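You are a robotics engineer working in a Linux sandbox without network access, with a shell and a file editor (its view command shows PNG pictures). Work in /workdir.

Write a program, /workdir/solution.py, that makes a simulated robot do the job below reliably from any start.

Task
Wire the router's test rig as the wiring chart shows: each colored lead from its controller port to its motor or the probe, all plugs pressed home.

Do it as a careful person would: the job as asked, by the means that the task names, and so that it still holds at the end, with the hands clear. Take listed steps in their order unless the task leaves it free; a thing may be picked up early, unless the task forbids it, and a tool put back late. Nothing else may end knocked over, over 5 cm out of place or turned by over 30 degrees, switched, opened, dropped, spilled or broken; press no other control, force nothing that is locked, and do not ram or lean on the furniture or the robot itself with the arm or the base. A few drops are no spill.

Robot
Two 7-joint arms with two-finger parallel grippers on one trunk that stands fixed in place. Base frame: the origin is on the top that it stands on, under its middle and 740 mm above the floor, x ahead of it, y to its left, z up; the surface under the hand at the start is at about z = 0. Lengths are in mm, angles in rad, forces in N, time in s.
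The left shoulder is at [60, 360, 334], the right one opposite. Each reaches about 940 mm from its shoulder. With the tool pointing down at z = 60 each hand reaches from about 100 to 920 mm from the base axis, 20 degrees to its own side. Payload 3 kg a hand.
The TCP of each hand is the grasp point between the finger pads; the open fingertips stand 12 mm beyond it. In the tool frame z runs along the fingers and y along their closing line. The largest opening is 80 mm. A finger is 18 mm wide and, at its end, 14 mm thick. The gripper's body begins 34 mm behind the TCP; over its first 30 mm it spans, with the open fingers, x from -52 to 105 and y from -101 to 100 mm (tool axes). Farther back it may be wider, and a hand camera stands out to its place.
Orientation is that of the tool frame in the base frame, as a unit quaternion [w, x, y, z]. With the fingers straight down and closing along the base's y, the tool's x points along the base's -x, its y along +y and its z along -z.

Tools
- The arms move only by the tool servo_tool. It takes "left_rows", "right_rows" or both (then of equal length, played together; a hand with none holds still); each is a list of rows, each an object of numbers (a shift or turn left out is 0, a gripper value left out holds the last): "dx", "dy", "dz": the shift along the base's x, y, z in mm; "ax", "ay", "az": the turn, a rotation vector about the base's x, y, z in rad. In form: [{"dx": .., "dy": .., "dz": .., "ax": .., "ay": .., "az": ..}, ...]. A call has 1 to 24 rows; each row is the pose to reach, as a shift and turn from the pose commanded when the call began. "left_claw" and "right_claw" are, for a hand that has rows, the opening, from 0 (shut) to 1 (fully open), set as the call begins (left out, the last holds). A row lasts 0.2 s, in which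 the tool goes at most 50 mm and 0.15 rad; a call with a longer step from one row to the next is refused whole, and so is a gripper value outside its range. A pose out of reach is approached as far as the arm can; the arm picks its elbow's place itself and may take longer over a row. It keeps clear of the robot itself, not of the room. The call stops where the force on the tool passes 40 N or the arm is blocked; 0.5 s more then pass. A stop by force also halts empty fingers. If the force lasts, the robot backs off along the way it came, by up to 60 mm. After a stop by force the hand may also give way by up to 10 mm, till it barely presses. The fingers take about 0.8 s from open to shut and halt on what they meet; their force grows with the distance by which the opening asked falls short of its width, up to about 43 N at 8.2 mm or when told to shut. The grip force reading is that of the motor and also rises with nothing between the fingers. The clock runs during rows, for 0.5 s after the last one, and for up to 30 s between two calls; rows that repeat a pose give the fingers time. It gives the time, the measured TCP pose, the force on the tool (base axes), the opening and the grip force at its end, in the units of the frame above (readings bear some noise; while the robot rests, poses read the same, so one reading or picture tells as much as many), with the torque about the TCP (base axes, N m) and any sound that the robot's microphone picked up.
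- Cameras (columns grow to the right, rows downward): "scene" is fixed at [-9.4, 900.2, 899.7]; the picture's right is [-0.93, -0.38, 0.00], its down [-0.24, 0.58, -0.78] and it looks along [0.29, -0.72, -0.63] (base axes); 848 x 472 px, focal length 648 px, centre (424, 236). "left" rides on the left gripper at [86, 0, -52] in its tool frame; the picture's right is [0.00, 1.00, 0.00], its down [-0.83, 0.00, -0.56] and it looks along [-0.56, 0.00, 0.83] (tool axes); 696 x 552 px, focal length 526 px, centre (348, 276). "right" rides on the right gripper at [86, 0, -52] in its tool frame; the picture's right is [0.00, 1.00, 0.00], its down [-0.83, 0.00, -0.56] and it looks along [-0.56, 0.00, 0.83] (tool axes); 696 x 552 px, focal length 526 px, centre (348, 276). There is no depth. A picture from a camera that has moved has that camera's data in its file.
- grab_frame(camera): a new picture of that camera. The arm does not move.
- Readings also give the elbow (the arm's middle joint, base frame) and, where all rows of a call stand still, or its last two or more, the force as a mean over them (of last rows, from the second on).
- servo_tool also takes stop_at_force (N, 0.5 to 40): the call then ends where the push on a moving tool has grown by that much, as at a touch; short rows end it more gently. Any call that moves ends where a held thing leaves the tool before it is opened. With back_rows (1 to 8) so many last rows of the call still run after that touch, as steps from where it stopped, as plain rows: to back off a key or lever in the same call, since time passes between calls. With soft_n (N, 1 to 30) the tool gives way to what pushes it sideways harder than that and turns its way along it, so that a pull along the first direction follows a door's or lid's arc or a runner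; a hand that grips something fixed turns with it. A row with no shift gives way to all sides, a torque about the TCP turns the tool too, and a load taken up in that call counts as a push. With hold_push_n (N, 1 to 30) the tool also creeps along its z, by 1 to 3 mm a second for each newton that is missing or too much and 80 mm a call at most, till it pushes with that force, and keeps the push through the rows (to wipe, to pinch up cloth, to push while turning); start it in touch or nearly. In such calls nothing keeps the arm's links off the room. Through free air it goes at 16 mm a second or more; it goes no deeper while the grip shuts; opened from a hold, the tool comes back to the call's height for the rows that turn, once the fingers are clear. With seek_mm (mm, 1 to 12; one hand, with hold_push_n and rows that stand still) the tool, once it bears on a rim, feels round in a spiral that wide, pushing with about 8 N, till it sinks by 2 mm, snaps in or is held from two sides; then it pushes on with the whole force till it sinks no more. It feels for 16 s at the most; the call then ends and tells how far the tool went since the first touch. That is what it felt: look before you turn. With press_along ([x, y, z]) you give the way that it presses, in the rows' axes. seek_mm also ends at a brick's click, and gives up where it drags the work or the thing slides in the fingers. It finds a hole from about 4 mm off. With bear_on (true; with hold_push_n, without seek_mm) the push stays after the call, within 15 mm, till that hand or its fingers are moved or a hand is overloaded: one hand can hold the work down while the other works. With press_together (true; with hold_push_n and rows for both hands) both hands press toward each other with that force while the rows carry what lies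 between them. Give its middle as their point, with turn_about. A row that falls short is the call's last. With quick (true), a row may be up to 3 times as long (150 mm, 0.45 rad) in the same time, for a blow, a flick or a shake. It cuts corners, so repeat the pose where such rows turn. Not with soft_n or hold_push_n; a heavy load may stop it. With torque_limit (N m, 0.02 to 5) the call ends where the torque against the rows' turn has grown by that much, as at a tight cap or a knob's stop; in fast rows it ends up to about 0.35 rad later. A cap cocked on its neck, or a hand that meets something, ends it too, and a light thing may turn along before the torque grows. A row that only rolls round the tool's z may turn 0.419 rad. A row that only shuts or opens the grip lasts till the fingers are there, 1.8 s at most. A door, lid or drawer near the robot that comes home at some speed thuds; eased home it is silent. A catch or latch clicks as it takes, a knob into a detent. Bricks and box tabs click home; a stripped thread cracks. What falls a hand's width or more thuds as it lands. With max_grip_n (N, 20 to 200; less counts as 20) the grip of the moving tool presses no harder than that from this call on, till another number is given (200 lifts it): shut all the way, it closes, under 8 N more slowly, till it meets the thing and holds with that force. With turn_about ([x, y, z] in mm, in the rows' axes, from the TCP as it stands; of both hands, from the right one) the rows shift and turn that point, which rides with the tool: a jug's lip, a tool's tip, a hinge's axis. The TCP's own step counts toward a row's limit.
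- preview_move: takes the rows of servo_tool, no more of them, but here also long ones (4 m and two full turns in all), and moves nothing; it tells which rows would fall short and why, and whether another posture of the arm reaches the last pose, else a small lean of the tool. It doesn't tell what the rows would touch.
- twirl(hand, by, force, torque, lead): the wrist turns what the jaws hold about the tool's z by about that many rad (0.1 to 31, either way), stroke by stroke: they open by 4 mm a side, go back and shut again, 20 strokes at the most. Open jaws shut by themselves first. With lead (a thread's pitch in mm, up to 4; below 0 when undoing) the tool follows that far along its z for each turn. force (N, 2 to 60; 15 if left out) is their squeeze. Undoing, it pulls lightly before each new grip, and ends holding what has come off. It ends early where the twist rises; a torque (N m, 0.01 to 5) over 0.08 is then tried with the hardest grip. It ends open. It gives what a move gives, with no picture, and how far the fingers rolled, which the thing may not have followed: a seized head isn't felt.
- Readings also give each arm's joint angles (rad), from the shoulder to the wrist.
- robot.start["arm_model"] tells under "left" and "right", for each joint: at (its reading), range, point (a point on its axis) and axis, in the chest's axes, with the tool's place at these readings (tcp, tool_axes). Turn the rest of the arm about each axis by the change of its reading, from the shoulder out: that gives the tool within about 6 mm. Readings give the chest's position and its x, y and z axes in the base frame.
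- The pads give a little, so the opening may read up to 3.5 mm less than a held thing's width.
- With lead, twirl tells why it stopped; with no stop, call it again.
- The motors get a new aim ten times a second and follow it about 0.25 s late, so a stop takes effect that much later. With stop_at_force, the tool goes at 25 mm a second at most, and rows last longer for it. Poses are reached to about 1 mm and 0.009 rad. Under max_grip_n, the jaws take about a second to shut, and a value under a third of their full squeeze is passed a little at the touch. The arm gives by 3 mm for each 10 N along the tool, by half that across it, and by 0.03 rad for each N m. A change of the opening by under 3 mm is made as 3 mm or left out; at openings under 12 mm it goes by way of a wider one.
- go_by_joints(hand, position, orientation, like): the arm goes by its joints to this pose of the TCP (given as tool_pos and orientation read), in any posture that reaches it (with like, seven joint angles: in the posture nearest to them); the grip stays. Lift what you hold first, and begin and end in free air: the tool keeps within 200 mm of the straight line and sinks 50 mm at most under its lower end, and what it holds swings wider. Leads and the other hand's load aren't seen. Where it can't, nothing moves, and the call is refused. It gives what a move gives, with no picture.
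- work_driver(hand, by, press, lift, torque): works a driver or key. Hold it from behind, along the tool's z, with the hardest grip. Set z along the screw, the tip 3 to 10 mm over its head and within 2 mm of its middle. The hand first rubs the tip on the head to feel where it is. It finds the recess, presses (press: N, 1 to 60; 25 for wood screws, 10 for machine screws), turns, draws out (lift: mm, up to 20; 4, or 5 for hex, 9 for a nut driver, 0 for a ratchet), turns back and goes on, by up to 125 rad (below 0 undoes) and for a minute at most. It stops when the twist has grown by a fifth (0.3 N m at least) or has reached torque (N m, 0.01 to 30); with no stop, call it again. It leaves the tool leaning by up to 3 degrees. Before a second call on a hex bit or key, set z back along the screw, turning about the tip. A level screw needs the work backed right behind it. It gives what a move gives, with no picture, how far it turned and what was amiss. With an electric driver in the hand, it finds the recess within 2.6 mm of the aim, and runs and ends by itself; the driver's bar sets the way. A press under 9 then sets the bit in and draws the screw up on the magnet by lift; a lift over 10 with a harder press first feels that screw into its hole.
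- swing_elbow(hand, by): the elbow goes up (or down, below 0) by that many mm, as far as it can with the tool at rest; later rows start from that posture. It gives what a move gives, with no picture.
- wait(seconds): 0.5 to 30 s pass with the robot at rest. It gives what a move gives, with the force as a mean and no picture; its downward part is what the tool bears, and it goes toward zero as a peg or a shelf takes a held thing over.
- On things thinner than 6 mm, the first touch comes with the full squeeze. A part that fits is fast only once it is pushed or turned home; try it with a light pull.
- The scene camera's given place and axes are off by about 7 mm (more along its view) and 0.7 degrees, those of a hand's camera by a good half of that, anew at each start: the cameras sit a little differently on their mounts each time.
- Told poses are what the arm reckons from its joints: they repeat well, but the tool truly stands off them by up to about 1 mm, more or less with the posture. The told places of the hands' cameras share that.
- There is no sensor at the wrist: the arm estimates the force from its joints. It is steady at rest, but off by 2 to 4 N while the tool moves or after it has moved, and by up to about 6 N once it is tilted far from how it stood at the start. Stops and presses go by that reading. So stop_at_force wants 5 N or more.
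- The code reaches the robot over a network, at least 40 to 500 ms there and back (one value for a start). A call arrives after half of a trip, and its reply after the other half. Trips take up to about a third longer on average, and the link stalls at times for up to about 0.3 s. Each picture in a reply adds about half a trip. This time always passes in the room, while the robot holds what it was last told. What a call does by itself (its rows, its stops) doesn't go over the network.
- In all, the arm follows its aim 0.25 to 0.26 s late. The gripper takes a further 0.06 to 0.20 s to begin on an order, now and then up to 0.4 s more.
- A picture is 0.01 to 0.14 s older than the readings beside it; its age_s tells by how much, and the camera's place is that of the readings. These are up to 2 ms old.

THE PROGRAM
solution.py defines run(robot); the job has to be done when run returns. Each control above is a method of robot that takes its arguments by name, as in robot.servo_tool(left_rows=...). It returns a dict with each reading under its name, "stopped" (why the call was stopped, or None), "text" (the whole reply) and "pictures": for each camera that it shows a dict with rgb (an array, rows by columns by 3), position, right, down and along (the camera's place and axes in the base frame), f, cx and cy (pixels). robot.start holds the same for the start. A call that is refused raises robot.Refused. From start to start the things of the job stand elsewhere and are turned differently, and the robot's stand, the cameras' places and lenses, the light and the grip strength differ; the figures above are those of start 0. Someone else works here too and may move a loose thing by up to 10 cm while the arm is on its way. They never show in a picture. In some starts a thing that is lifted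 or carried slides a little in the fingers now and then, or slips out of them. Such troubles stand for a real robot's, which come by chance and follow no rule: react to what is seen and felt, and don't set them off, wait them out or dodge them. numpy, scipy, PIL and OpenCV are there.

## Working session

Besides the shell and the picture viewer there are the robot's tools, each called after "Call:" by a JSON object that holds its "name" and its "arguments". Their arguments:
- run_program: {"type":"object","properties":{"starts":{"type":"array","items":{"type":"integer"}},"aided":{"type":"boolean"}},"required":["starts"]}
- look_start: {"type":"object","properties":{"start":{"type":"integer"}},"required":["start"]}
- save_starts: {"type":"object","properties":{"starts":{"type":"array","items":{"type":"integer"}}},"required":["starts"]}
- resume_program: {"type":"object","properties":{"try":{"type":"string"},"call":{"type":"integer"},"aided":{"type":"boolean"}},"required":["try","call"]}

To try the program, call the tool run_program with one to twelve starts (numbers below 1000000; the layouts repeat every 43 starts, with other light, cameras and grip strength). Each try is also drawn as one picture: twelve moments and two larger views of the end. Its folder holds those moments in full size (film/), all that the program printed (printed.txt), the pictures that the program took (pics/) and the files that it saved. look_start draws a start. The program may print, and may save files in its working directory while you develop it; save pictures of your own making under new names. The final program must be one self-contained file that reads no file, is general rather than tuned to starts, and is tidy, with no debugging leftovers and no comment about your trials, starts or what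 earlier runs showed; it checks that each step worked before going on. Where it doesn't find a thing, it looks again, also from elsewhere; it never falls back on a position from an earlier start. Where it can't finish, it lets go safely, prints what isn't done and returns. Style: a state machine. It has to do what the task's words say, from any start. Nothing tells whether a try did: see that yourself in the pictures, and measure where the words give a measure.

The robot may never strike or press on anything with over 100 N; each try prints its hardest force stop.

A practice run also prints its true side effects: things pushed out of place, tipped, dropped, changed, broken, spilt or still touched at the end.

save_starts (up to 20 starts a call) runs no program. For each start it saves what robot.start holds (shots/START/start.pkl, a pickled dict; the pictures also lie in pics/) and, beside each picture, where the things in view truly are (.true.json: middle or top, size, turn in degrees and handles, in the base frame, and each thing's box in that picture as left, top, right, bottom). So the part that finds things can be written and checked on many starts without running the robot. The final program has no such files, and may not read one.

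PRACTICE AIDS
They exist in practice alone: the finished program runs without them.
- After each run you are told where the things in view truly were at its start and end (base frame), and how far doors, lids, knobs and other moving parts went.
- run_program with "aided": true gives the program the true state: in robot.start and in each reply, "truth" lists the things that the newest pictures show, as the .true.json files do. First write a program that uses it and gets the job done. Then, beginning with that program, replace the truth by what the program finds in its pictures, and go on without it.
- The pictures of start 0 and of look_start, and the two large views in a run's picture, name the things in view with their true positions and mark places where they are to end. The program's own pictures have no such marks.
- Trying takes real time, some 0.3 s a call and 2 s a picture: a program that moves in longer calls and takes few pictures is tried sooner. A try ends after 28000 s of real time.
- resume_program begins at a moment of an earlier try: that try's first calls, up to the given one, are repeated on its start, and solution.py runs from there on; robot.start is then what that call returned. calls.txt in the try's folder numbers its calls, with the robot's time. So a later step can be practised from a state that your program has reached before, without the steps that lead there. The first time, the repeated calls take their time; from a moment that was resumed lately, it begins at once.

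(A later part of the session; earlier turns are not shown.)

```bash
cd /workdir; ls; ls dev dev/src; wc -l dev/src/*.py solution.py; cat dev/build.sh; ls runs | tail -20
```

```text
__pycache__
dev
pics
runs
shots
solution.py
start0
dev:
ba0.py
base0.py
build.sh
cam.py
core.py
devlog.py
ed.py
exp.sh
g.png
grid.py
last.sh
layouts.py
ld.py
lg.py
m0.png
m1.png
m2.png
m3.png
mont.py
mounts12.pkl
mounts12b.pkl
src
t_col.py
t_edge.py
t_find.py
t_hand.py
t_held.py
t_plan.py
t_rigs.py
t_seat.py
t_shape.py
tail_collect.py
tail_log.py
vis.py
x1.py
x2.py
x3.py
x4.py

dev/src:
a_head.py
b_camera.py
c_rig.py
d_plugs.py
e_arm.py
f_plan.py
g_job.py
    97 dev/src/a_head.py
    94 dev/src/b_camera.py
   195 dev/src/c_rig.py
   279 dev/src/d_plugs.py
   187 dev/src/e_arm.py
   276 dev/src/f_plan.py
   305 dev/src/g_job.py
  1495 solution.py
  2928 total
#!/bin/bash
cd /workdir
cat dev/src/*.py > dev/core.py
if [ -n "$1" ]; then cat dev/core.py dev/devlog.py dev/tail_$1.py > solution.py; else cp dev/core.py solution.py; fi
python3 -m py_compile solution.py && echo built $(wc -l < solution.py)
012_start19
012_start22
012_start34
012_start41
012_start5
013_start0
013_start19
013_start22
013_start34
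014_start0
014_start19
014_start22
014_start34
015_start0
016_start0
017_start0
018_start0
019_start0
020_start0
021_start22
```

```bash
cd /workdir; cat dev/src/a_head.py dev/src/b_camera.py dev/src/c_rig.py
```

```text
"""Wire the router's test rig: each lead from its controller port to its motor or the probe.

Both hand cameras are first calibrated on the sockets' white rims, which also locates the sockets.
Then one plug after the other is found, gripped by its sides, measured in the hand and pressed home.
A plug that lies where the hand has no room for that grip is first moved to a free place.
Lengths are in mm, angles in rad, forces in N; poses are in the base frame.
"""
import copy
import itertools
from collections import Counter
from dataclasses import dataclass, field, replace
from enum import Enum, auto
from functools import cached_property

import cv2
import numpy as np
from scipy.ndimage import map_coordinates
from scipy.sparse.csgraph import dijkstra
from scipy.spatial import KDTree
from scipy.spatial.transform import Rotation

CHART = {"red": "X", "green": "Y", "blue": "Z", "yellow": "PROBE"}
# Hue, its tolerance (degrees) and the least saturation of each lead.
TINTS = {"red": (2, 18, 0.33), "green": (138, 35, 0.25), "blue": (222, 22, 0.3), "yellow": (46, 10, 0.47)}
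HANDS = {"left": 1, "right": -1}
UP = np.array([0.0, 0.0, 1.0])

# The rig. Depths count from the plane of the sockets.
SOCKET_HEIGHT = 46.0
RIM = np.array([28.9, 21.2])
BOARD_LEDGE, BOARD_HEIGHT, BOARD_DEPTH = 5.0, 14.0, 125.0
CONTROLLER_TOP, DEVICE_TOP = 88.0, 79.0

# The plugs, measured from the middle of the colored body.
BODY = np.array([32.0, 19.7, 15.0])
NOSE_TIP = 26.0
SEATED_DEPTH = 17.0
CABLE, LEAD_SPAN = 5.0, 600.0

# How far a fit may shift a plug along its own axes and turn it about them.
FAR_SLACK = np.array([8.0, 8.0, 1.0, 0.05, 0.05, 0.4])
NEAR_SLACK = np.array([8.0, 8.0, 4.0, 0.2, 0.1, 0.4])
HELD_SLACK = np.array([5.0, 1.0, 4.0, 0.03, 0.12, 0.03])
SEATED_SLACK = np.array([6.0, 2.0, 0.3, 0.01, 0.02, 0.03])

# The hands.
PAD_SQUASH = 1.0
CAMERA = np.array([86.0, 0.0, -52.0])
WRIST = 207.0
CARRY_HEIGHT = 80.0
CORRIDOR = 380.0


def unit(v):
    return np.asarray(v, float) / np.linalg.norm(v, axis=-1, keepdims=True)


def turn(axis, angle):
    return Rotation.from_rotvec(unit(axis) * angle).as_matrix()


def rotvec(matrix):
    return Rotation.from_matrix(matrix).as_rotvec()


def wrap(angle):
    return (angle + np.pi) % (2 * np.pi) - np.pi


def level(heading):
    return np.stack([np.cos(heading), np.sin(heading), 0 * heading], -1)


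def tool_axes(heading, lean):
    """Fingers down, the camera on the side of `heading`, the fingertips leaning that way by `lean`."""
    return turn(UP, heading) @ turn([0, 1, 0], -lean) @ np.diag([1.0, -1.0, -1.0])


def leant(axes, more):
    return axes @ turn([0, 1, 0], more)


def raised(pose, height):
    return np.array([*pose[0][:2], max(pose[0][2], height)]), pose[1]


def robust_fit(errors, slack, tolerances, weight=1.0):
    """The change, of about `slack` at most, that brings the bulk of `errors(change)` near zero."""
    change = np.zeros(len(slack))
    for tolerance in tolerances:
        error = errors(change)
        slopes = np.column_stack([errors(change + step) - error for step in np.diag(slack) / 500]) * 500
        weighted = slopes.T * weight / (tolerance ** 2 + error ** 2)
        change -= slack * np.linalg.solve(weighted @ slopes + np.eye(len(slack)), weighted @ error + change / slack)
    return change


# ---------------------------------------------------------------- cameras

class View:
    """A picture with its camera's pose."""

    def __init__(self, picture):
        self.rgb = np.asarray(picture["rgb"])
        self.focal = picture["f"]
        self.centre = np.array([picture["cx"], picture["cy"]])
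        self.position = np.array(picture["position"])
        self.axes = np.column_stack([picture["right"], picture["down"], picture["along"]])

    def corrected(self, mount):
        """The view with the camera's error taken out: a shift in mm and a turn in mrad, in its own axes."""
        view = copy.copy(self)
        view.position = self.position + self.axes @ mount[:3]
        view.axes = self.axes @ Rotation.from_rotvec(mount[3:] / 1000).as_matrix()
        return view

    def project(self, points):
        local = (np.asarray(points) - self.position) @ self.axes
        return self.centre + self.focal * local[..., :2] / np.maximum(local[..., 2:], 1.0)

    def scale(self, point):
        """Pixels for each mm at that point."""
        return self.focal / np.linalg.norm(point - self.position)

    def rays(self, pixels):
        flat = (np.asarray(pixels) - self.centre) / self.focal
        return np.concatenate([flat, np.ones(flat.shape[:-1] + (1,))], -1) @ self.axes.T

    def on_plane(self, pixels, point, normal):
        rays = self.rays(pixels)
        return self.position + rays * (((point - self.position) @ normal) / (rays @ normal))[..., None]

    def at_height(self, pixels, z):
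        return self.on_plane(pixels, z * UP, UP)

    def holds(self, pixels, margin=0):
        return np.all((pixels > margin) & (pixels < np.array(self.rgb.shape[1::-1]) - margin), -1)

    def shows(self, points, margin=0):
        return self.holds(self.project(points), margin)

    @cached_property
    def grey(self):
        return self.rgb.astype(np.float32).mean(2)

    @cached_property
    def hsv(self):
        """Hue, saturation and value, with the color cast taken out by the pale surfaces."""
        rgb = cv2.GaussianBlur(self.rgb.astype(np.float32), (0, 0), 0.6)
        some = rgb[::4, ::4].reshape(-1, 3)
        top = some.max(1)
        pale = some[(top > 0.5 * np.percentile(top, 80)) & (top < 250) & (some.min(1) > 0.68 * top)]
        cast = np.median(pale / pale.mean(1, keepdims=True), 0) if len(pale) > 100 else np.ones(3, np.float32)
        return cv2.cvtColor(np.minimum(rgb / cast / 255, 1), cv2.COLOR_RGB2HSV)

    @cached_property
    def brightness(self):
        return self.hsv[..., 2] / np.percentile(self.hsv[::4, ::4, 2], 70)

    @cached_property
    def chroma(self):
        return self.hsv[..., 1] * self.brightness

    @cached_property
    def masks(self):
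        hue, saturation = self.hsv[..., 0], self.hsv[..., 1]
        masks = {color: (np.abs((hue - middle + 180) % 360 - 180) < spread) & (saturation > least) & (self.chroma > 0.09)
                 for color, (middle, spread, least) in TINTS.items()}
        return {color: cv2.medianBlur(mask.astype(np.uint8), 3) for color, mask in masks.items()}

    @cached_property
    def any_color(self):
        return np.bitwise_or.reduce(list(self.masks.values()))


def sample(image, pixels, order=1):
    return map_coordinates(image, [pixels[..., 1] - 0.5, pixels[..., 0] - 0.5], order=order, mode="nearest")


def falling_edges(image, pixels, normals, reach):
    """Offsets along `normals` at which `image` falls most steeply."""
    steps = np.arange(-reach - 2, reach + 2.01, 0.5)
    profile = sample(image, pixels[:, None] + steps[None, :, None] * normals[:, None])
    slope = -np.gradient(profile, axis=1)
    peak = slope[:, 4:-4].argmax(1) + 4
    top = slope[np.arange(len(peak)), peak]
    near = np.abs(steps[None] - steps[peak][:, None]) < 2.1
    weight = np.clip(slope - 0.35 * top[:, None], 0, None) * near + 1e-9 * near
    return (weight * steps).sum(1) / weight.sum(1)


# ---------------------------------------------------------------- the rig

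@dataclass(eq=False)
class Socket:
    """`depths` tells how deep each camera saw the plug sit after it had been pressed home."""
    label: str
    on_controller: bool
    point: np.ndarray
    filled: bool = False
    depths: dict = field(default_factory=dict)

    @property
    def color(self):
        return next(color for color, label in CHART.items() if label == self.label)

    @property
    def name(self):
        if self.on_controller:
            return f"the controller's {self.label} port"
        return "the probe" if self.label == "PROBE" else f"the {self.label} motor"


@dataclass
class Rim:
    """A socket's white rim in one picture: its rough middle, pixels on its edges and the side of each."""
    hand: str
    view: View
    middle: np.ndarray
    pixels: np.ndarray
    sides: np.ndarray


def find_rims(hand, view):
    smooth = cv2.GaussianBlur(view.grey, (0, 0), 0.7)
    rims = []
    for threshold in range(45, 225, 12):
        contours, tree = cv2.findContours((smooth > threshold).astype(np.uint8), cv2.RETR_CCOMP,
                                          cv2.CHAIN_APPROX_NONE)
        for contour, links in zip(contours, tree[0] if contours else []):
            if links[3] >= 0 or links[2] < 0 or not 50 < len(contour) < 900:
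                continue
            pixels = contour[:, 0] + 0.5
            rays = unit(view.rays(pixels))
            if rays[:, 0].min() < 0.2 or rays[:, 2].max() > -0.2:
                continue
            outline = view.on_plane(pixels, view.at_height(pixels.mean(0), SOCKET_HEIGHT), level(0.0))
            size = np.ptp(outline[:, 1:], axis=0)
            middle = (outline.max(0) + outline.min(0)) / 2
            if (np.abs(size / RIM - 1).max() < 0.2 and view.shows(outline, 6).all()
                    and cv2.contourArea(outline[:, 1:].astype(np.float32)) > 0.88 * size.prod()
                    and all(np.linalg.norm(middle - rim.middle) > 15 for rim in rims)):
                rims.append(Rim(hand, view, middle, *rim_edges(view, middle, size)))
    return rims


def rim_edges(view, middle, size):
    run = np.linspace(-1, 1, 8)[:, None]
    sides = np.repeat([[1, 0], [-1, 0], [0, 1], [0, -1]], len(run), axis=0).astype(float)
    along = np.abs(sides[:, ::-1])
    points = middle + np.pad(sides * size / 2 + along * np.tile(run, (4, 1)) * (size / 2 - 4.5), ((0, 0), (1, 0)))
    pixels = view.project(points)
    normals = unit(view.project(points + np.pad(along, ((0, 0), (1, 0)))) - pixels)[:, ::-1] * [1, -1]
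    outward = view.project(points + np.pad(sides, ((0, 0), (1, 0)))) - pixels
    normals *= np.sign((outward * normals).sum(1))[:, None]
    return pixels + falling_edges(view.grey, pixels, normals, 3)[:, None] * normals, sides


def read_label(view, point, across):
    """How well each label fits the socket at `point`: a round hole is a probe's, the others bear a letter."""
    def patch(half_width, low, high, step):
        u, v = np.meshgrid(np.linspace(half_width, -half_width, 40), np.arange(high, low, -step))
        return sample(view.grey, view.project(point + u[..., None] * across + v[..., None] * UP))

    face = patch(12, -1.5, 1.5, 0.5).mean(0)
    if face[9:12].mean() + face[28:31].mean() > face[18:22].mean() + face[:2].mean():
        return {"PROBE": 1.0}
    strokes = {"X": [(0, 0, 1, 1), (1, 0, 0, 1)],
               "Y": [(0, 0, 0.5, 0.55), (1, 0, 0.5, 0.55), (0.5, 0.55, 0.5, 1)],
               "Z": [(0, 0, 1, 0), (1, 0, 0, 1), (0, 1, 1, 1)]}
    patches = [patch(0.9 * half, 18 - half, 30 + half, half / 20) for half in (7, 8, 9, 10)]
    scores = {}
    for letter, lines in strokes.items():
        drawn = np.zeros((40, 40), np.float32)
        for x0, y0, x1, y1 in (6 + 27 * np.array(lines)).round().astype(int).tolist():
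            cv2.line(drawn, (x0, y0), (x1, y1), 1.0, 4)
        scores[letter] = max(0.0, *(cv2.matchTemplate(seen, drawn, cv2.TM_CCOEFF_NORMED).max() for seen in patches))
    return scores


def calibrate(rims, groups):
    """Fit both cameras' errors, the sockets' plane and each group's place in it to the rims' edges.

    Returns the cameras' errors, the plane's origin and heading, the sockets' points and each rim's misfit.
    """
    pixels, sides = np.array([r.pixels for r in rims]), np.array([r.sides for r in rims])
    places, told = np.array([r.view.position for r in rims]), np.array([r.view.axes for r in rims])
    rays = np.array([r.view.rays(r.pixels) @ r.view.axes for r in rims])
    camera = np.array([list(HANDS).index(r.hand) for r in rims])
    middles = np.array([r.middle for r in rims])
    sight = middles - places
    scale = np.array([r.view.focal for r in rims]) / np.linalg.norm(sight, axis=1)
    scale = scale[:, None] * np.where(sides[..., 0] != 0, 1.0, np.hypot(*unit(sight)[:, :2].T)[:, None])
    rough = np.array([middles[groups == g, 1].mean() for g in range(groups.max() + 1)])

    def layout(x):
        origin, heading = np.array([np.median(middles[:, 0]) + x[12], 0, 0]), x[14] / 1000
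        points = origin + (rough + x[16:])[:, None] * level(heading + np.pi / 2) + (SOCKET_HEIGHT + x[13]) * UP
        return x[:12].reshape(2, 6), origin, heading, points

    def errors(x):
        mounts, _, heading, points = layout(x)
        axes = turn(UP, heading)
        eyes = (places + np.einsum("nij,nj->ni", told, mounts[camera, :3]) - points[groups]) @ axes
        ways = rays @ (told @ Rotation.from_rotvec(mounts[:, 3:] / 1000).as_matrix()[camera]).transpose(0, 2, 1) @ axes
        hits = eyes[:, None, 1:] - ways[..., 1:] * eyes[:, None, :1] / ways[..., :1]
        return (((hits * sides).sum(2) - np.abs(sides) @ RIM / 2) * scale - x[15]).ravel()

    slack = np.concatenate([np.tile([6, 6, 8, 9, 9, 9], 2), [20, 0.15, 30, 0.5], np.full(len(rough), 20)])
    fit = robust_fit(errors, slack, np.geomspace(10, 0.4, 12), 0.2)
    return *layout(fit), np.sqrt((errors(fit).reshape(pixels.shape[:2]) ** 2).mean(1))


def in_groups(rims):
    """The rims that lie in the common plane, sorted along it, and the number of the socket that each shows."""
    face = np.median([rim.middle[0] for rim in rims])
    rims = sorted((rim for rim in rims if abs(rim.middle[0] - face) < 45), key=lambda rim: rim.middle[1])
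    return rims, np.concatenate([[0], np.cumsum(np.diff([rim.middle[1] for rim in rims]) > 20)])


class Rig:
    """The sockets with their labels, and the errors of the hand cameras."""

    def __init__(self, rims):
        rims, groups = in_groups(rims)
        misfit = calibrate(rims, groups)[-1]
        rims, groups = in_groups([rim for rim, e in zip(rims, misfit) if e <= max(1.0, np.median(misfit))])
        mounts, self.origin, self.heading, points, _ = calibrate(rims, groups)
        self.mounts, self.axes = dict(zip(HANDS, mounts)), turn(UP, self.heading)
        self.sightings = {hand: len({id(rim.view) for rim in rims if rim.hand == hand}) for hand in HANDS}
        self.sockets = []
        for g, point in enumerate(points):
            votes = Counter()
            for rim in itertools.compress(rims, groups == g):
                scores = read_label(rim.view.corrected(self.mounts[rim.hand]), point, self.axes[:, 1])
                votes.update({label: score ** 4 for label, score in scores.items()})
            in_row = np.sum(np.linalg.norm(points - point, axis=1) < 70) > 1
            self.sockets.append(Socket(votes.most_common(1)[0][0], bool(in_row), point))

    @property
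    def complete(self):
        found = sorted((s.label, s.on_controller) for s in self.sockets)
        wanted = sorted(itertools.product(CHART.values(), (False, True)))
        return found == wanted and min(self.sightings.values()) >= 4

    def local(self, points):
        """Depth behind the sockets' plane, place along the rig, height."""
        return (np.asarray(points) - self.origin) @ self.axes

    def seated(self, socket):
        """The plug as it sits when it is home."""
        return Plug(socket.color, socket.point - SEATED_DEPTH * self.axes[:, 0], self.axes)

    def blocks(self):
        """The housings and the plugs in them, as boxes in the rig's axes: rows of (low corner, high corner)."""
        places = {socket: self.local(socket.point)[1] for socket in self.sockets}
        ports = [y for socket, y in places.items() if socket.on_controller]
        boxes = [([0, min(ports) - 31, 0], [BOARD_DEPTH, max(ports) + 31, CONTROLLER_TOP])]
        for socket, y in places.items():
            if not socket.on_controller:
                boxes.append(([0, y - 32, 0], [BOARD_DEPTH, y + 32, DEVICE_TOP]))
            if socket.filled:
                boxes.append(([-37, y - 12, SOCKET_HEIGHT - 9], [0, y + 12, SOCKET_HEIGHT + 9]))
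                boxes.append(([-60, y - 4, SOCKET_HEIGHT - 8], [0, y + 4, SOCKET_HEIGHT + 4]))
        return np.array(boxes, float)

    def clearance(self, points):
        """How far the nearest of the points is from the blocks, the board and whatever stands behind it."""
        blocks = self.blocks()
        board = [[-BOARD_LEDGE, blocks[:, 0, 1].min() - 15, 0], [BOARD_DEPTH, blocks[:, 1, 1].max() + 15, BOARD_HEIGHT]]
        behind = [[BOARD_DEPTH, -2000, 0], [2000, 2000, 300]]
        low, high = np.concatenate([blocks, [board, behind]]).transpose(1, 0, 2)
        local = self.local(points)[:, None]
        return np.maximum(low - local, local - high).max(2).min()

    def hides(self, eye, points):
        """For each point, whether a block lies between it and the eye."""
        eye = self.local(eye)
        ways = self.local(points) - eye + 1e-9
        hidden = np.zeros(len(ways), bool)
        for low, high in self.blocks():
            first, last = (low - eye) / ways, (high - eye) / ways
            hidden |= np.minimum(first, last).max(1) < np.minimum(np.maximum(first, last).min(1), 1)
        return hidden
```

```bash
cd /workdir; cat dev/src/d_plugs.py dev/src/e_arm.py
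```

```text
# ---------------------------------------------------------------- the leads

def rings(*sections):
    """Points round the x axis, for each (x, radius)."""
    circle = level(np.linspace(0, 2 * np.pi, 24, endpoint=False))[:, :2]
    return np.array([[x, *(radius * spoke)] for x, radius in sections for spoke in circle])


def box(low, high, radius=0.0):
    """Points that span a box with rounded edges."""
    spokes = unit(np.array([s for s in itertools.product((0, 1, 2), repeat=3) if sum(s) == 2]))
    middle, half = np.add(high, low) / 2, np.subtract(high, low) / 2
    return np.unique([middle + np.array(signs) * (half - radius + radius * spoke)
                      for signs in itertools.product((1, -1), repeat=3) for spoke in spokes], axis=0)


FLAT_BODY = box(-BODY / 2, BODY / 2, 2.0)
ROUND_BODY = rings((-16, 7.42), (16, 7.42))
FLAT_NOSE = box([16, -7.25, -4.25], [NOSE_TIP - 1, 7.25, 4.25])
ROUND_NOSE = rings((16, 2.7), (23, 2.7), (25, 1.5))
TAIL = rings((-16, 4.7), (-28, 3.2))
FOOTPRINT = np.array([[x, y, 7.5] for x in np.arange(-27.5, 26, 2.5) for y in np.arange(-10, 11, 2.5)
                      if abs(x) < 17 or abs(y) < 6])


@dataclass(eq=False)
class Plug:
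    """A plug's pose: its x points to the nose, its z away from the side that it lies on.

    A flat plug is `on_edge` if that is a narrow side, and `covered` if another cable runs over it.
    """
    color: str
    centre: np.ndarray
    axes: np.ndarray
    on_edge: bool = False
    covered: bool = False
    score: float = 0.0

    @property
    def is_round(self):
        return CHART[self.color] == "PROBE"

    @property
    def width(self):
        return BODY[2] if self.is_round or self.on_edge else BODY[1]

    @property
    def height(self):
        return BODY[1] if self.on_edge else BODY[2]

    @property
    def heading(self):
        return np.arctan2(self.axes[1, 0], self.axes[0, 0])

    @property
    def pitch(self):
        return -np.arcsin(self.axes[2, 0])

    @property
    def body(self):
        return self.place(ROUND_BODY if self.is_round else FLAT_BODY[:, [0, 2, 1]] if self.on_edge else FLAT_BODY)

    @property
    def nose(self):
        return self.place(ROUND_NOSE if self.is_round else FLAT_NOSE[:, [0, 2, 1]] if self.on_edge else FLAT_NOSE)

    def place(self, points):
        return self.centre + np.asarray(points) @ self.axes.T

    def seen_from(self, position, axes):
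        """The plug's pose in the frame of a tool."""
        return replace(self, centre=(self.centre - position) @ axes, axes=axes.T @ self.axes)

    def carried_to(self, position, axes):
        """The other way round: where the held plug is when the tool is at that pose."""
        return replace(self, centre=position + axes @ self.centre, axes=axes @ self.axes)

    def moved(self, change):
        """Shifted and turned by `change`, which counts along and about the plug's own axes."""
        return replace(self, centre=self.place(change[:3]), axes=self.axes @ Rotation.from_rotvec(change[3:]).as_matrix())


def lying(color, point, heading, on_edge=False):
    return Plug(color, np.array([point[0], point[1], BODY[1 if on_edge else 2] / 2]), turn(UP, heading), on_edge)


def hull_of(view, points):
    pixels = view.project(points)
    return pixels[cv2.convexHull(pixels.astype(np.float32), returnPoints=False)[:, 0]]


def outside_hull(hull, pixels):
    """How far the pixels lie outside a convex outline (below zero inside it)."""
    normals = unit((np.roll(hull, -1, 0) - hull)[:, ::-1] * [1, -1])
    return (pixels @ normals.T - (hull * normals).sum(1)).max(1)


def outside_color(view, plug, pixels):
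    """The same for the patch in which the plug shows its color: its body less the nose or tail in front of it."""
    distance = outside_hull(hull_of(view, plug.body), pixels)
    ahead = (view.position - plug.centre) @ plug.axes[:, 0]
    if abs(ahead) > BODY[0] / 2:
        cover = plug.nose if ahead > 0 else plug.place(TAIL)
        distance = np.maximum(distance, -outside_hull(hull_of(view, cover), pixels))
    return distance


def color_share(view, plug, mask=None):
    """The share of that patch which does show the color, or else which lies in `mask`."""
    hull = hull_of(view, plug.body)
    pixels = np.stack(np.meshgrid(*np.linspace(hull.min(0), hull.max(0), 24).T), -1).reshape(-1, 2)
    pixels = pixels[(outside_color(view, plug, pixels) < 0) & view.holds(pixels)]
    return sample(view.masks[plug.color] if mask is None else mask, pixels, 0).mean() if len(pixels) > 30 else 0.0


def color_edges(view, guess):
    """Pixels on the outline of the plug's color, near where `guess` would show and not on a cable."""
    mask, scale = view.masks[guess.color], view.scale(guess.centre)
    contours = cv2.findContours(mask, cv2.RETR_LIST, cv2.CHAIN_APPROX_NONE)[0]
    pixels = np.vstack([np.zeros((0, 1, 2)), *contours])[:, 0] + 0.5
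    core = cv2.distanceTransform(mask, cv2.DIST_L2, 5) > 3.4 * scale
    from_core = sample(cv2.distanceTransform((~core).astype(np.uint8), cv2.DIST_L2, 5), pixels)
    near = (outside_hull(hull_of(view, guess.body), pixels) < 8 * scale) & (from_core < 6.5 * scale)
    pixels = pixels[view.holds(pixels, 4) & near]
    pixels = pixels[::1 + len(pixels) // 160]
    soft = cv2.GaussianBlur(mask.astype(np.float32), (0, 0), 1.5)
    normals = unit(1e-9 + np.stack([sample(soft, pixels - d) - sample(soft, pixels + d) for d in np.eye(2)], -1))
    chroma = view.chroma * cv2.dilate(mask, np.ones((7, 7), np.uint8)) * (mask | (view.any_color == 0))
    return pixels + falling_edges(chroma, pixels, normals, 2)[:, None] * normals


def fit_plug(view, guess, slack, hidden=None):
    """Fit the plug to its color's outline, but for the part in front of the `hidden` points.

    `slack` tells how far it may be shifted and turned from `guess`.
    """
    pixels, scale = color_edges(view, guess), view.scale(guess.centre)
    if hidden is not None:
        pixels = pixels[outside_hull(hull_of(view, hidden), pixels) > 0]
    if len(pixels) < 30:
        return replace(guess, score=0.0)
    fits = []
    for tolerances in (np.geomspace(2.0, 0.2, 12), np.geomspace(0.5, 0.2, 8)):
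        plug = guess.moved(robust_fit(lambda change: outside_color(view, guess.moved(change), pixels) / scale,
                                      slack, tolerances, 40 / len(pixels)))
        misfit = np.abs(outside_color(view, plug, pixels))
        on_outline = np.sum(misfit < 0.6 + 0.3 * scale) / (np.sum(misfit < 1 + 3 * scale) + 5)
        plug.score = color_share(view, plug) * on_outline
        fits.append(plug)
        if plug.score > 0.75:
            break
    return max(fits, key=lambda fit: fit.score)


def tail_evidence(view, plug):
    """How clearly the black tail, and then the cable, leave the plug's back end: from 0 to 1."""
    tail = view.project(plug.place([[x, y, 2] for x in (-21, -23, -25) for y in (-1, 1)]))
    cable = view.project(plug.place([[x, y, z] for x in (-33, -37) for y in (-3, 0, 3) for z in (0, -3)]))
    nose = view.project(plug.place([[x, 0, 2] for x in (21, 23, 25)]))
    dark = [np.clip(1.3 - 2 * sample(view.brightness, p), 0, 1) * (1 - sample(view.any_color, p, 0))
            for p in (tail, nose)]
    wired = min(1.0, 3 * sample(view.masks[plug.color], cable, 0).mean())
    return dark[0].mean() * (0.5 + 0.5 * wired) - 0.3 * dark[1].mean() + 0.1 * wired


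def find_plugs(view, color, allowed, slack):
    """The loose plugs of one color. They are the patches too thick for a cable, in the `allowed` pixels."""
    mask = view.masks[color] & allowed
    mask |= cv2.morphologyEx(mask, cv2.MORPH_CLOSE, np.ones((13, 13), np.uint8)) & view.any_color
    pixels = np.column_stack([columns, rows]) + 0.5
    depth = (view.at_height(pixels, BODY[2] / 2) - view.position) @ view.axes[:, 2]
    thick = np.zeros_like(mask)
    thick[rows, columns] = cv2.distanceTransform(mask, cv2.DIST_L2, 5)[rows, columns] * depth / view.focal > 5.3
    count, _, _, middles = cv2.connectedComponentsWithStats(thick)
    plugs = []
    for middle in middles[1:count]:
        fits = []
        for on_edge in (False, True):
            point = view.at_height(middle + 0.5, BODY[1 if on_edge else 2] / 2)
            guess = max((lying(color, point, h, on_edge) for h in np.linspace(-np.pi, np.pi, 36, endpoint=False)),
                        key=lambda p: tail_evidence(view, p) + color_share(view, p))
            fits.append(fit_plug(view, guess, slack))
            if guess.is_round or fits[0].score > 0.88:
                break
        plug = max(fits, key=lambda fit: fit.score - 0.08 * fit.on_edge)
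        plug.score *= np.clip(0.2 + 1.6 * tail_evidence(view, plug), 0, 1)
        plug.covered = color_share(view, plug, view.any_color - view.masks[color]) > 0.06
        plugs.append(plug)
    return [plug for plug in plugs if plug.score > 0.15]


def depth_in_socket(view, seated):
    """How much deeper than `seated` a plug appears to sit, or None if there is none."""
    front = seated.place(box([12, -14, -9], [40, 14, 9]))
    plug = fit_plug(view, seated.moved([-3, 0, 0, 0, 0, 0]), SEATED_SLACK, front)
    return (plug.centre - seated.centre) @ seated.axes[:, 0] if plug.score > 0.4 else None


class Scene:
    """The loose plugs and points on the cables that some views show on the table."""

    def __init__(self, views, rig, slack):
        self.rig = rig
        found, points = [], {color: [] for color in CHART}
        for view in views:
            rows, columns = np.nonzero(view.any_color)
            spots = view.at_height(np.column_stack([columns, rows]) + 0.5, CABLE / 2)
            local = rig.local(spots)
            allowed = np.zeros_like(view.any_color)
            allowed[rows, columns] = (~rig.hides(view.position, spots) & (spots[:, 0] > 40)
                                      & (local[:, 0] < BOARD_DEPTH - 20) & (np.abs(spots[:, 1]) < 720))
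            plugs = [plug for color in CHART for plug in find_plugs(view, color, allowed, slack)]
            for plug in plugs:
                plug.score *= 1.0 if view.shows(plug.place([[30, 0, 0], [-40, 0, 0]])).all() else 0.5
                outline = hull_of(view, plug.centre + 1.2 * (plug.body - plug.centre))
                own = cv2.fillConvexPoly(np.zeros_like(allowed), outline.astype(np.int32), 1) & view.masks[plug.color]
                allowed[own > 0] = 0
            found += plugs
            for color in CHART:
                points[color].append(spots[(view.masks[color] & allowed)[rows, columns] > 0])
        self.cables = {color: np.unique(np.round(np.vstack(p) / 2.5), axis=0) * 2.5 for color, p in points.items()}
        self.plugs, wanted = [], Counter(socket.color for socket in rig.sockets if not socket.filled)
        for plug in sorted(found, key=lambda p: -p.score):
            same = self.of(plug.color)
            if len(same) < wanted[plug.color] and all(np.linalg.norm(p.centre - plug.centre) > 22 for p in same):
                self.plugs.append(plug)
        self.missing = [color for color in CHART if len(self.of(color)) < wanted[color]]

    def of(self, color):
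        return [plug for plug in self.plugs if plug.color == color]

    def refine(self, near, point):
        """Take over what a closer look shows round that point."""
        def close(places):
            return np.linalg.norm((places - point)[..., :2], axis=-1) < 45

        self.plugs = ([plug for plug in self.plugs if not close(plug.centre)]
                      + [plug for plug in near.plugs if close(plug.centre)])
        for color, points in self.cables.items():
            self.cables[color] = np.vstack([points[~close(points)], near.cables[color][close(near.cables[color])]])

    def tops(self, color):
        """How high each point of a cable reaches: it rises toward the sockets that it hangs from."""
        tops = np.full(len(self.cables[color]), CABLE)
        for socket in self.rig.sockets:
            if socket.filled and socket.color == color:
                distance = np.linalg.norm(self.cables[color] - socket.point, axis=1)
                tops = np.maximum(tops, np.interp(distance, [80, 185], [SOCKET_HEIGHT, CABLE]))
        return tops

    def obstacles(self, plug, but_cable=False):
        """Points on all else that lies about; their z is the height of its top."""
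        parts = []
        for color, points in self.cables.items():
            distance = np.linalg.norm(points - plug.centre, axis=1)
            tops = np.maximum(self.tops(color), (plug.covered & (distance < 40)) * (plug.height + CABLE))
            wanted = np.full(len(points), True) if color != plug.color else (distance > 48) & (not but_cable)
            parts.append(np.column_stack([points[:, :2], tops])[wanted])
        parts += [other.place(FOOTPRINT) for other in self.plugs
                  if other.color != plug.color or np.linalg.norm(other.centre - plug.centre) > 22]
        return np.vstack(parts)

    def along_cable(self, color, start):
        """The cable's points and how far along it each is from `start`; it may pass under other cables."""
        points = np.vstack([start, self.cables[color]])
        tree = KDTree(points[:, :2])
        distance = dijkstra(tree.sparse_distance_matrix(tree, 28.0).tocsr(), directed=False, indices=0)
        return points[np.isfinite(distance)][1:], distance[np.isfinite(distance)][1:]

    def cable_at(self, color, point):
        """The cable's middle and heading at that point, or None where it is not one straight strand."""
        near = self.cables[color][np.linalg.norm(self.cables[color][:, :2] - point[:2], axis=1) < 15]
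        if len(near) < 12:
            return None
        _, spread, ways = np.linalg.svd(near[:, :2] - near[:, :2].mean(0), full_matrices=False)
        return (near.mean(0), np.arctan2(ways[0, 1], ways[0, 0])) if spread[1] < 0.42 * spread[0] else None


# ---------------------------------------------------------------- arms

# How far the arm is kept unfolded on a route, in the order in which these are tried.
SPANS = (290, 340, 245)


def hand_points(pose, opening):
    """Points on the outside of the hand, at the pose and on the way down to it."""
    palm = [(x, y, z) for x, z in ((-22, -34), (22, -34), (-32, -52), (32, -52), (-32, -80), (32, -80))
            for y in np.linspace(-101, 101, 13)]
    fittings = [(x, y, z) for x, z in ((-52, -45), (-53, -62), (-53, -82), (-50, -105), (60, -56), (92, -49), (105, -66))
                for y in (-26, 0, 26)]
    fingers = [(x, side * (opening / 2 + y), z) for x in (-9, 9) for side in (-1, 1)
               for y, z in ((0, 12.5), (15, 12.5), (20, -6), (26, -25))]
    points = pose[0] + np.array(palm + fittings + fingers) @ pose[1].T
    return np.vstack([points + rise * UP for rise in (0, 14, 28)])


class Arm:
    """One arm: straight moves through waypoints, each a (position, axes) pair, and its camera."""

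    def __init__(self, robot, hand):
        self.robot, self.hand, self.side = robot, hand, HANDS[hand]
        self.rig = None
        self.home = (np.array([415.0, 375.0 * self.side, 380.0]),
                     turn([1, 0, 0], -0.34 * self.side) @ tool_axes(0, 0.25))
        self.home_joints = np.array([0.3, -0.85, -0.4, 2.7, 0.0, 1.0, -3.15])
        self.shoulder = (np.array(robot.start["chest position"])
                         + np.array(robot.start["chest axes"]).T @ robot.start["arm_model"][hand]["point"][1])
        self.note(robot.start)

    def note(self, reply, aim=None):
        """Take over a reply's readings. Rows count from `self.aim`, the pose last commanded."""
        self.reply = reply
        w, x, y, z = reply[f"{self.hand}_orientation"]
        self.position = np.array(reply[f"{self.hand}_tool_pos"])
        self.axes = Rotation.from_quat([x, y, z, w]).as_matrix()
        self.force = np.array(reply[f"{self.hand}_contact_force"])
        self.width = reply[f"{self.hand}_grip_width"]
        self.joints = np.array(reply[f"{self.hand}_joint angles"])
        self.aim = aim if aim is not None and self.is_at(aim, 1.3, 0.012) else (self.position, self.axes)

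    def is_at(self, pose, shift, angle):
        return (np.linalg.norm(self.position - pose[0]) < shift
                and np.linalg.norm(rotvec(self.axes @ pose[1].T)) < angle)

    def row(self, pose):
        values = np.concatenate([pose[0] - self.aim[0], rotvec(pose[1] @ self.aim[1].T)])
        return dict(zip(("dx", "dy", "dz", "ax", "ay", "az"), values.tolist()))

    def outward_heading(self, axes):
        """The tool's heading, counted toward the arm's own side and on round the back, as the wrist can turn."""
        return wrap(self.side * np.arctan2(axes[1, 0], axes[0, 0]) - 1.1) + 1.1

    def between(self, first, last, share):
        """The pose part of the way from one pose to another."""
        swing = self.side * (self.outward_heading(last[1]) - self.outward_heading(first[1]))
        tilt = rotvec(first[1].T @ turn(UP, -swing) @ last[1])
        return (first[0] + share * (last[0] - first[0]),
                turn(UP, share * swing) @ first[1] @ Rotation.from_rotvec(share * tilt).as_matrix())

    def steps(self, waypoints, stride):
        poses = []
        for first, last in zip([self.aim, *waypoints], waypoints):
            angle = 2 * np.linalg.norm(rotvec(self.between(first, last, 0.5)[1] @ first[1].T))
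            count = int(np.ceil(max(np.linalg.norm(last[0] - first[0]) / stride, angle / 0.135, 0.5)))
            poses += [self.between(first, last, step / count) for step in range(1, count + 1)]
        return poses

    def span(self, pose):
        """How far the arm is unfolded at the pose, and the way from the shoulder to the wrist."""
        out = pose[0] - WRIST * pose[1][:, 2] - self.shoulder
        return np.hypot(np.hypot(*out[:2]) - 88, out[2]), out

    def unfolded(self, pose, least):
        """The pose with the wrist leant and shifted outward till the arm spans `least`, and clear of the rig."""
        span, out = self.span(pose)
        if span >= least:
            return pose
        outward, tilt = unit(out * [1, 1, 0]), min((least - span) / WRIST, 0.4)
        position = pose[0] + (least - span - WRIST * tilt) * outward
        axes = turn(np.cross(UP, outward), tilt) @ pose[1]
        while self.rig.clearance(hand_points((position, axes), self.width)) < 20:
            position = position + 10 * UP
        return position, axes

    def route(self, stops, least):
        """Waypoints along the stops that bend round the shoulder where the arm would fold too far."""
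        poses = [self.between(first, last, share) for first, last in zip(stops, stops[1:]) for share in (0, 1 / 3, 2 / 3)]
        return [self.unfolded(pose, least) for pose in poses + [stops[-1]]] + [stops[-1]]

    def servo(self, poses, opening=None, **options):
        if opening is not None:
            options[f"{self.hand}_claw"] = opening / 80
        self.note(self.robot.servo_tool(**{f"{self.hand}_rows": [self.row(p) for p in poses]}, **options), poses[-1])

    @property
    def hindered(self):
        return bool(self.reply["stopped"]) or any("out of reach" in key for key in self.reply)

    def move(self, waypoints, stride=45.0, **options):
        """Returns whether the arm got through unhindered."""
        poses = self.steps(waypoints, stride)
        while poses:
            part, poses = poses[:20], poses[20:]
            self.servo(part, **options)
            if self.hindered:
                return False
            if poses:
                self.aim = part[-1]
        return True

    def shift(self, offset, **options):
        return self.move([(self.aim[0] + offset, self.aim[1])], **options)

    def grip(self, opening):
        self.servo([self.aim], opening)

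    def travel(self, stops, stride=45.0, **options):
        """Go through the stops, in free air, by the first route that the arm can follow."""
        routes = [self.route([self.aim, *stops], least) for least in SPANS]
        return self.move(next(filter(self.can_follow, routes), routes[0]), stride, **options)

    def gate(self, pose):
        """The place in the free corridor from which the hand goes down to that pose."""
        return np.array([np.clip(pose[0][0], CORRIDOR, self.home[0][0]), pose[0][1], max(pose[0][2], 190)]), pose[1]

    def go_home(self):
        """Up, out into the corridor and home; by the joints if that fails or leaves the arm in an odd posture."""
        for _ in range(4):
            if self.position[2] < CARRY_HEIGHT - 5:
                self.move([raised(self.aim, CARRY_HEIGHT)], stride=20)
            if not self.is_at(self.home, 10, 0.1):
                self.travel([self.gate(self.aim), self.home])
            if self.is_at(self.home, 10, 0.1) and np.abs(self.joints - self.home_joints).max() < 0.9:
                return True
            if self.position[2] > 120 and self.go_by_joints(self.home, self.home_joints):
                return True
            self.move([raised(self.unfolded(self.aim, max(SPANS)), 170)], stride=25)
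        return self.is_at(self.home, 60, 0.4)

    def ease(self, pose):
        """Roughly how far the pose lies inside the arm's reach and away from the other arm's foot (mm)."""
        position, axes = pose
        span, out = self.span(pose)
        heading = self.outward_heading(axes)
        roll = heading - self.side * np.arctan2(out[1], out[0])
        apart = np.linalg.norm(([position, self.shoulder + out] - self.shoulder * [1, -1, 1])[:, :2], axis=1).min()
        return min(span - 190, 700 - span, apart - 195, 150 * min(roll + 0.45, 5.0 - roll, heading + 1.5, 3.8 - heading))

    def can_follow(self, waypoints):
        try:
            reply = self.robot.preview_move(**{f"{self.hand}_rows": [self.row(p) for p in waypoints]})
        except self.robot.Refused:
            return False
        return "fall short" not in reply["text"]

    def go_by_joints(self, pose, like):
        x, y, z, w = Rotation.from_matrix(pose[1]).as_quat().tolist()
        try:
            self.note(self.robot.go_by_joints(hand=self.hand, position=pose[0].tolist(), orientation=[w, x, y, z],
                                              like=[float(j) for j in like]), pose)
        except self.robot.Refused:
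            return False
        return self.is_at(pose, 10, 0.1)

    def look(self):
        view = View(self.robot.grab_frame(camera=self.hand)["pictures"][self.hand])
        return view.corrected(self.rig.mounts[self.hand]) if self.rig else view


def move_together(robot, goals):
    """Move both arms at once, each straight to its pose."""
    count = max(len(arm.steps([pose], 45.0)) for arm, pose in goals)
    starts = [arm.aim for arm, _ in goals]
    for first in range(0, count, 20):
        shares = np.arange(first + 1, min(first + 20, count) + 1) / count
        paths = [[arm.between(start, pose, share) for share in shares] for start, (arm, pose) in zip(starts, goals)]
        reply = robot.servo_tool(**{f"{arm.hand}_rows": [arm.row(p) for p in path]
                                    for (arm, _), path in zip(goals, paths)})
        for (arm, _), path in zip(goals, paths):
            arm.note(reply, path[-1])
        if any(arm.hindered for arm, _ in goals):
            return False
    return True
```

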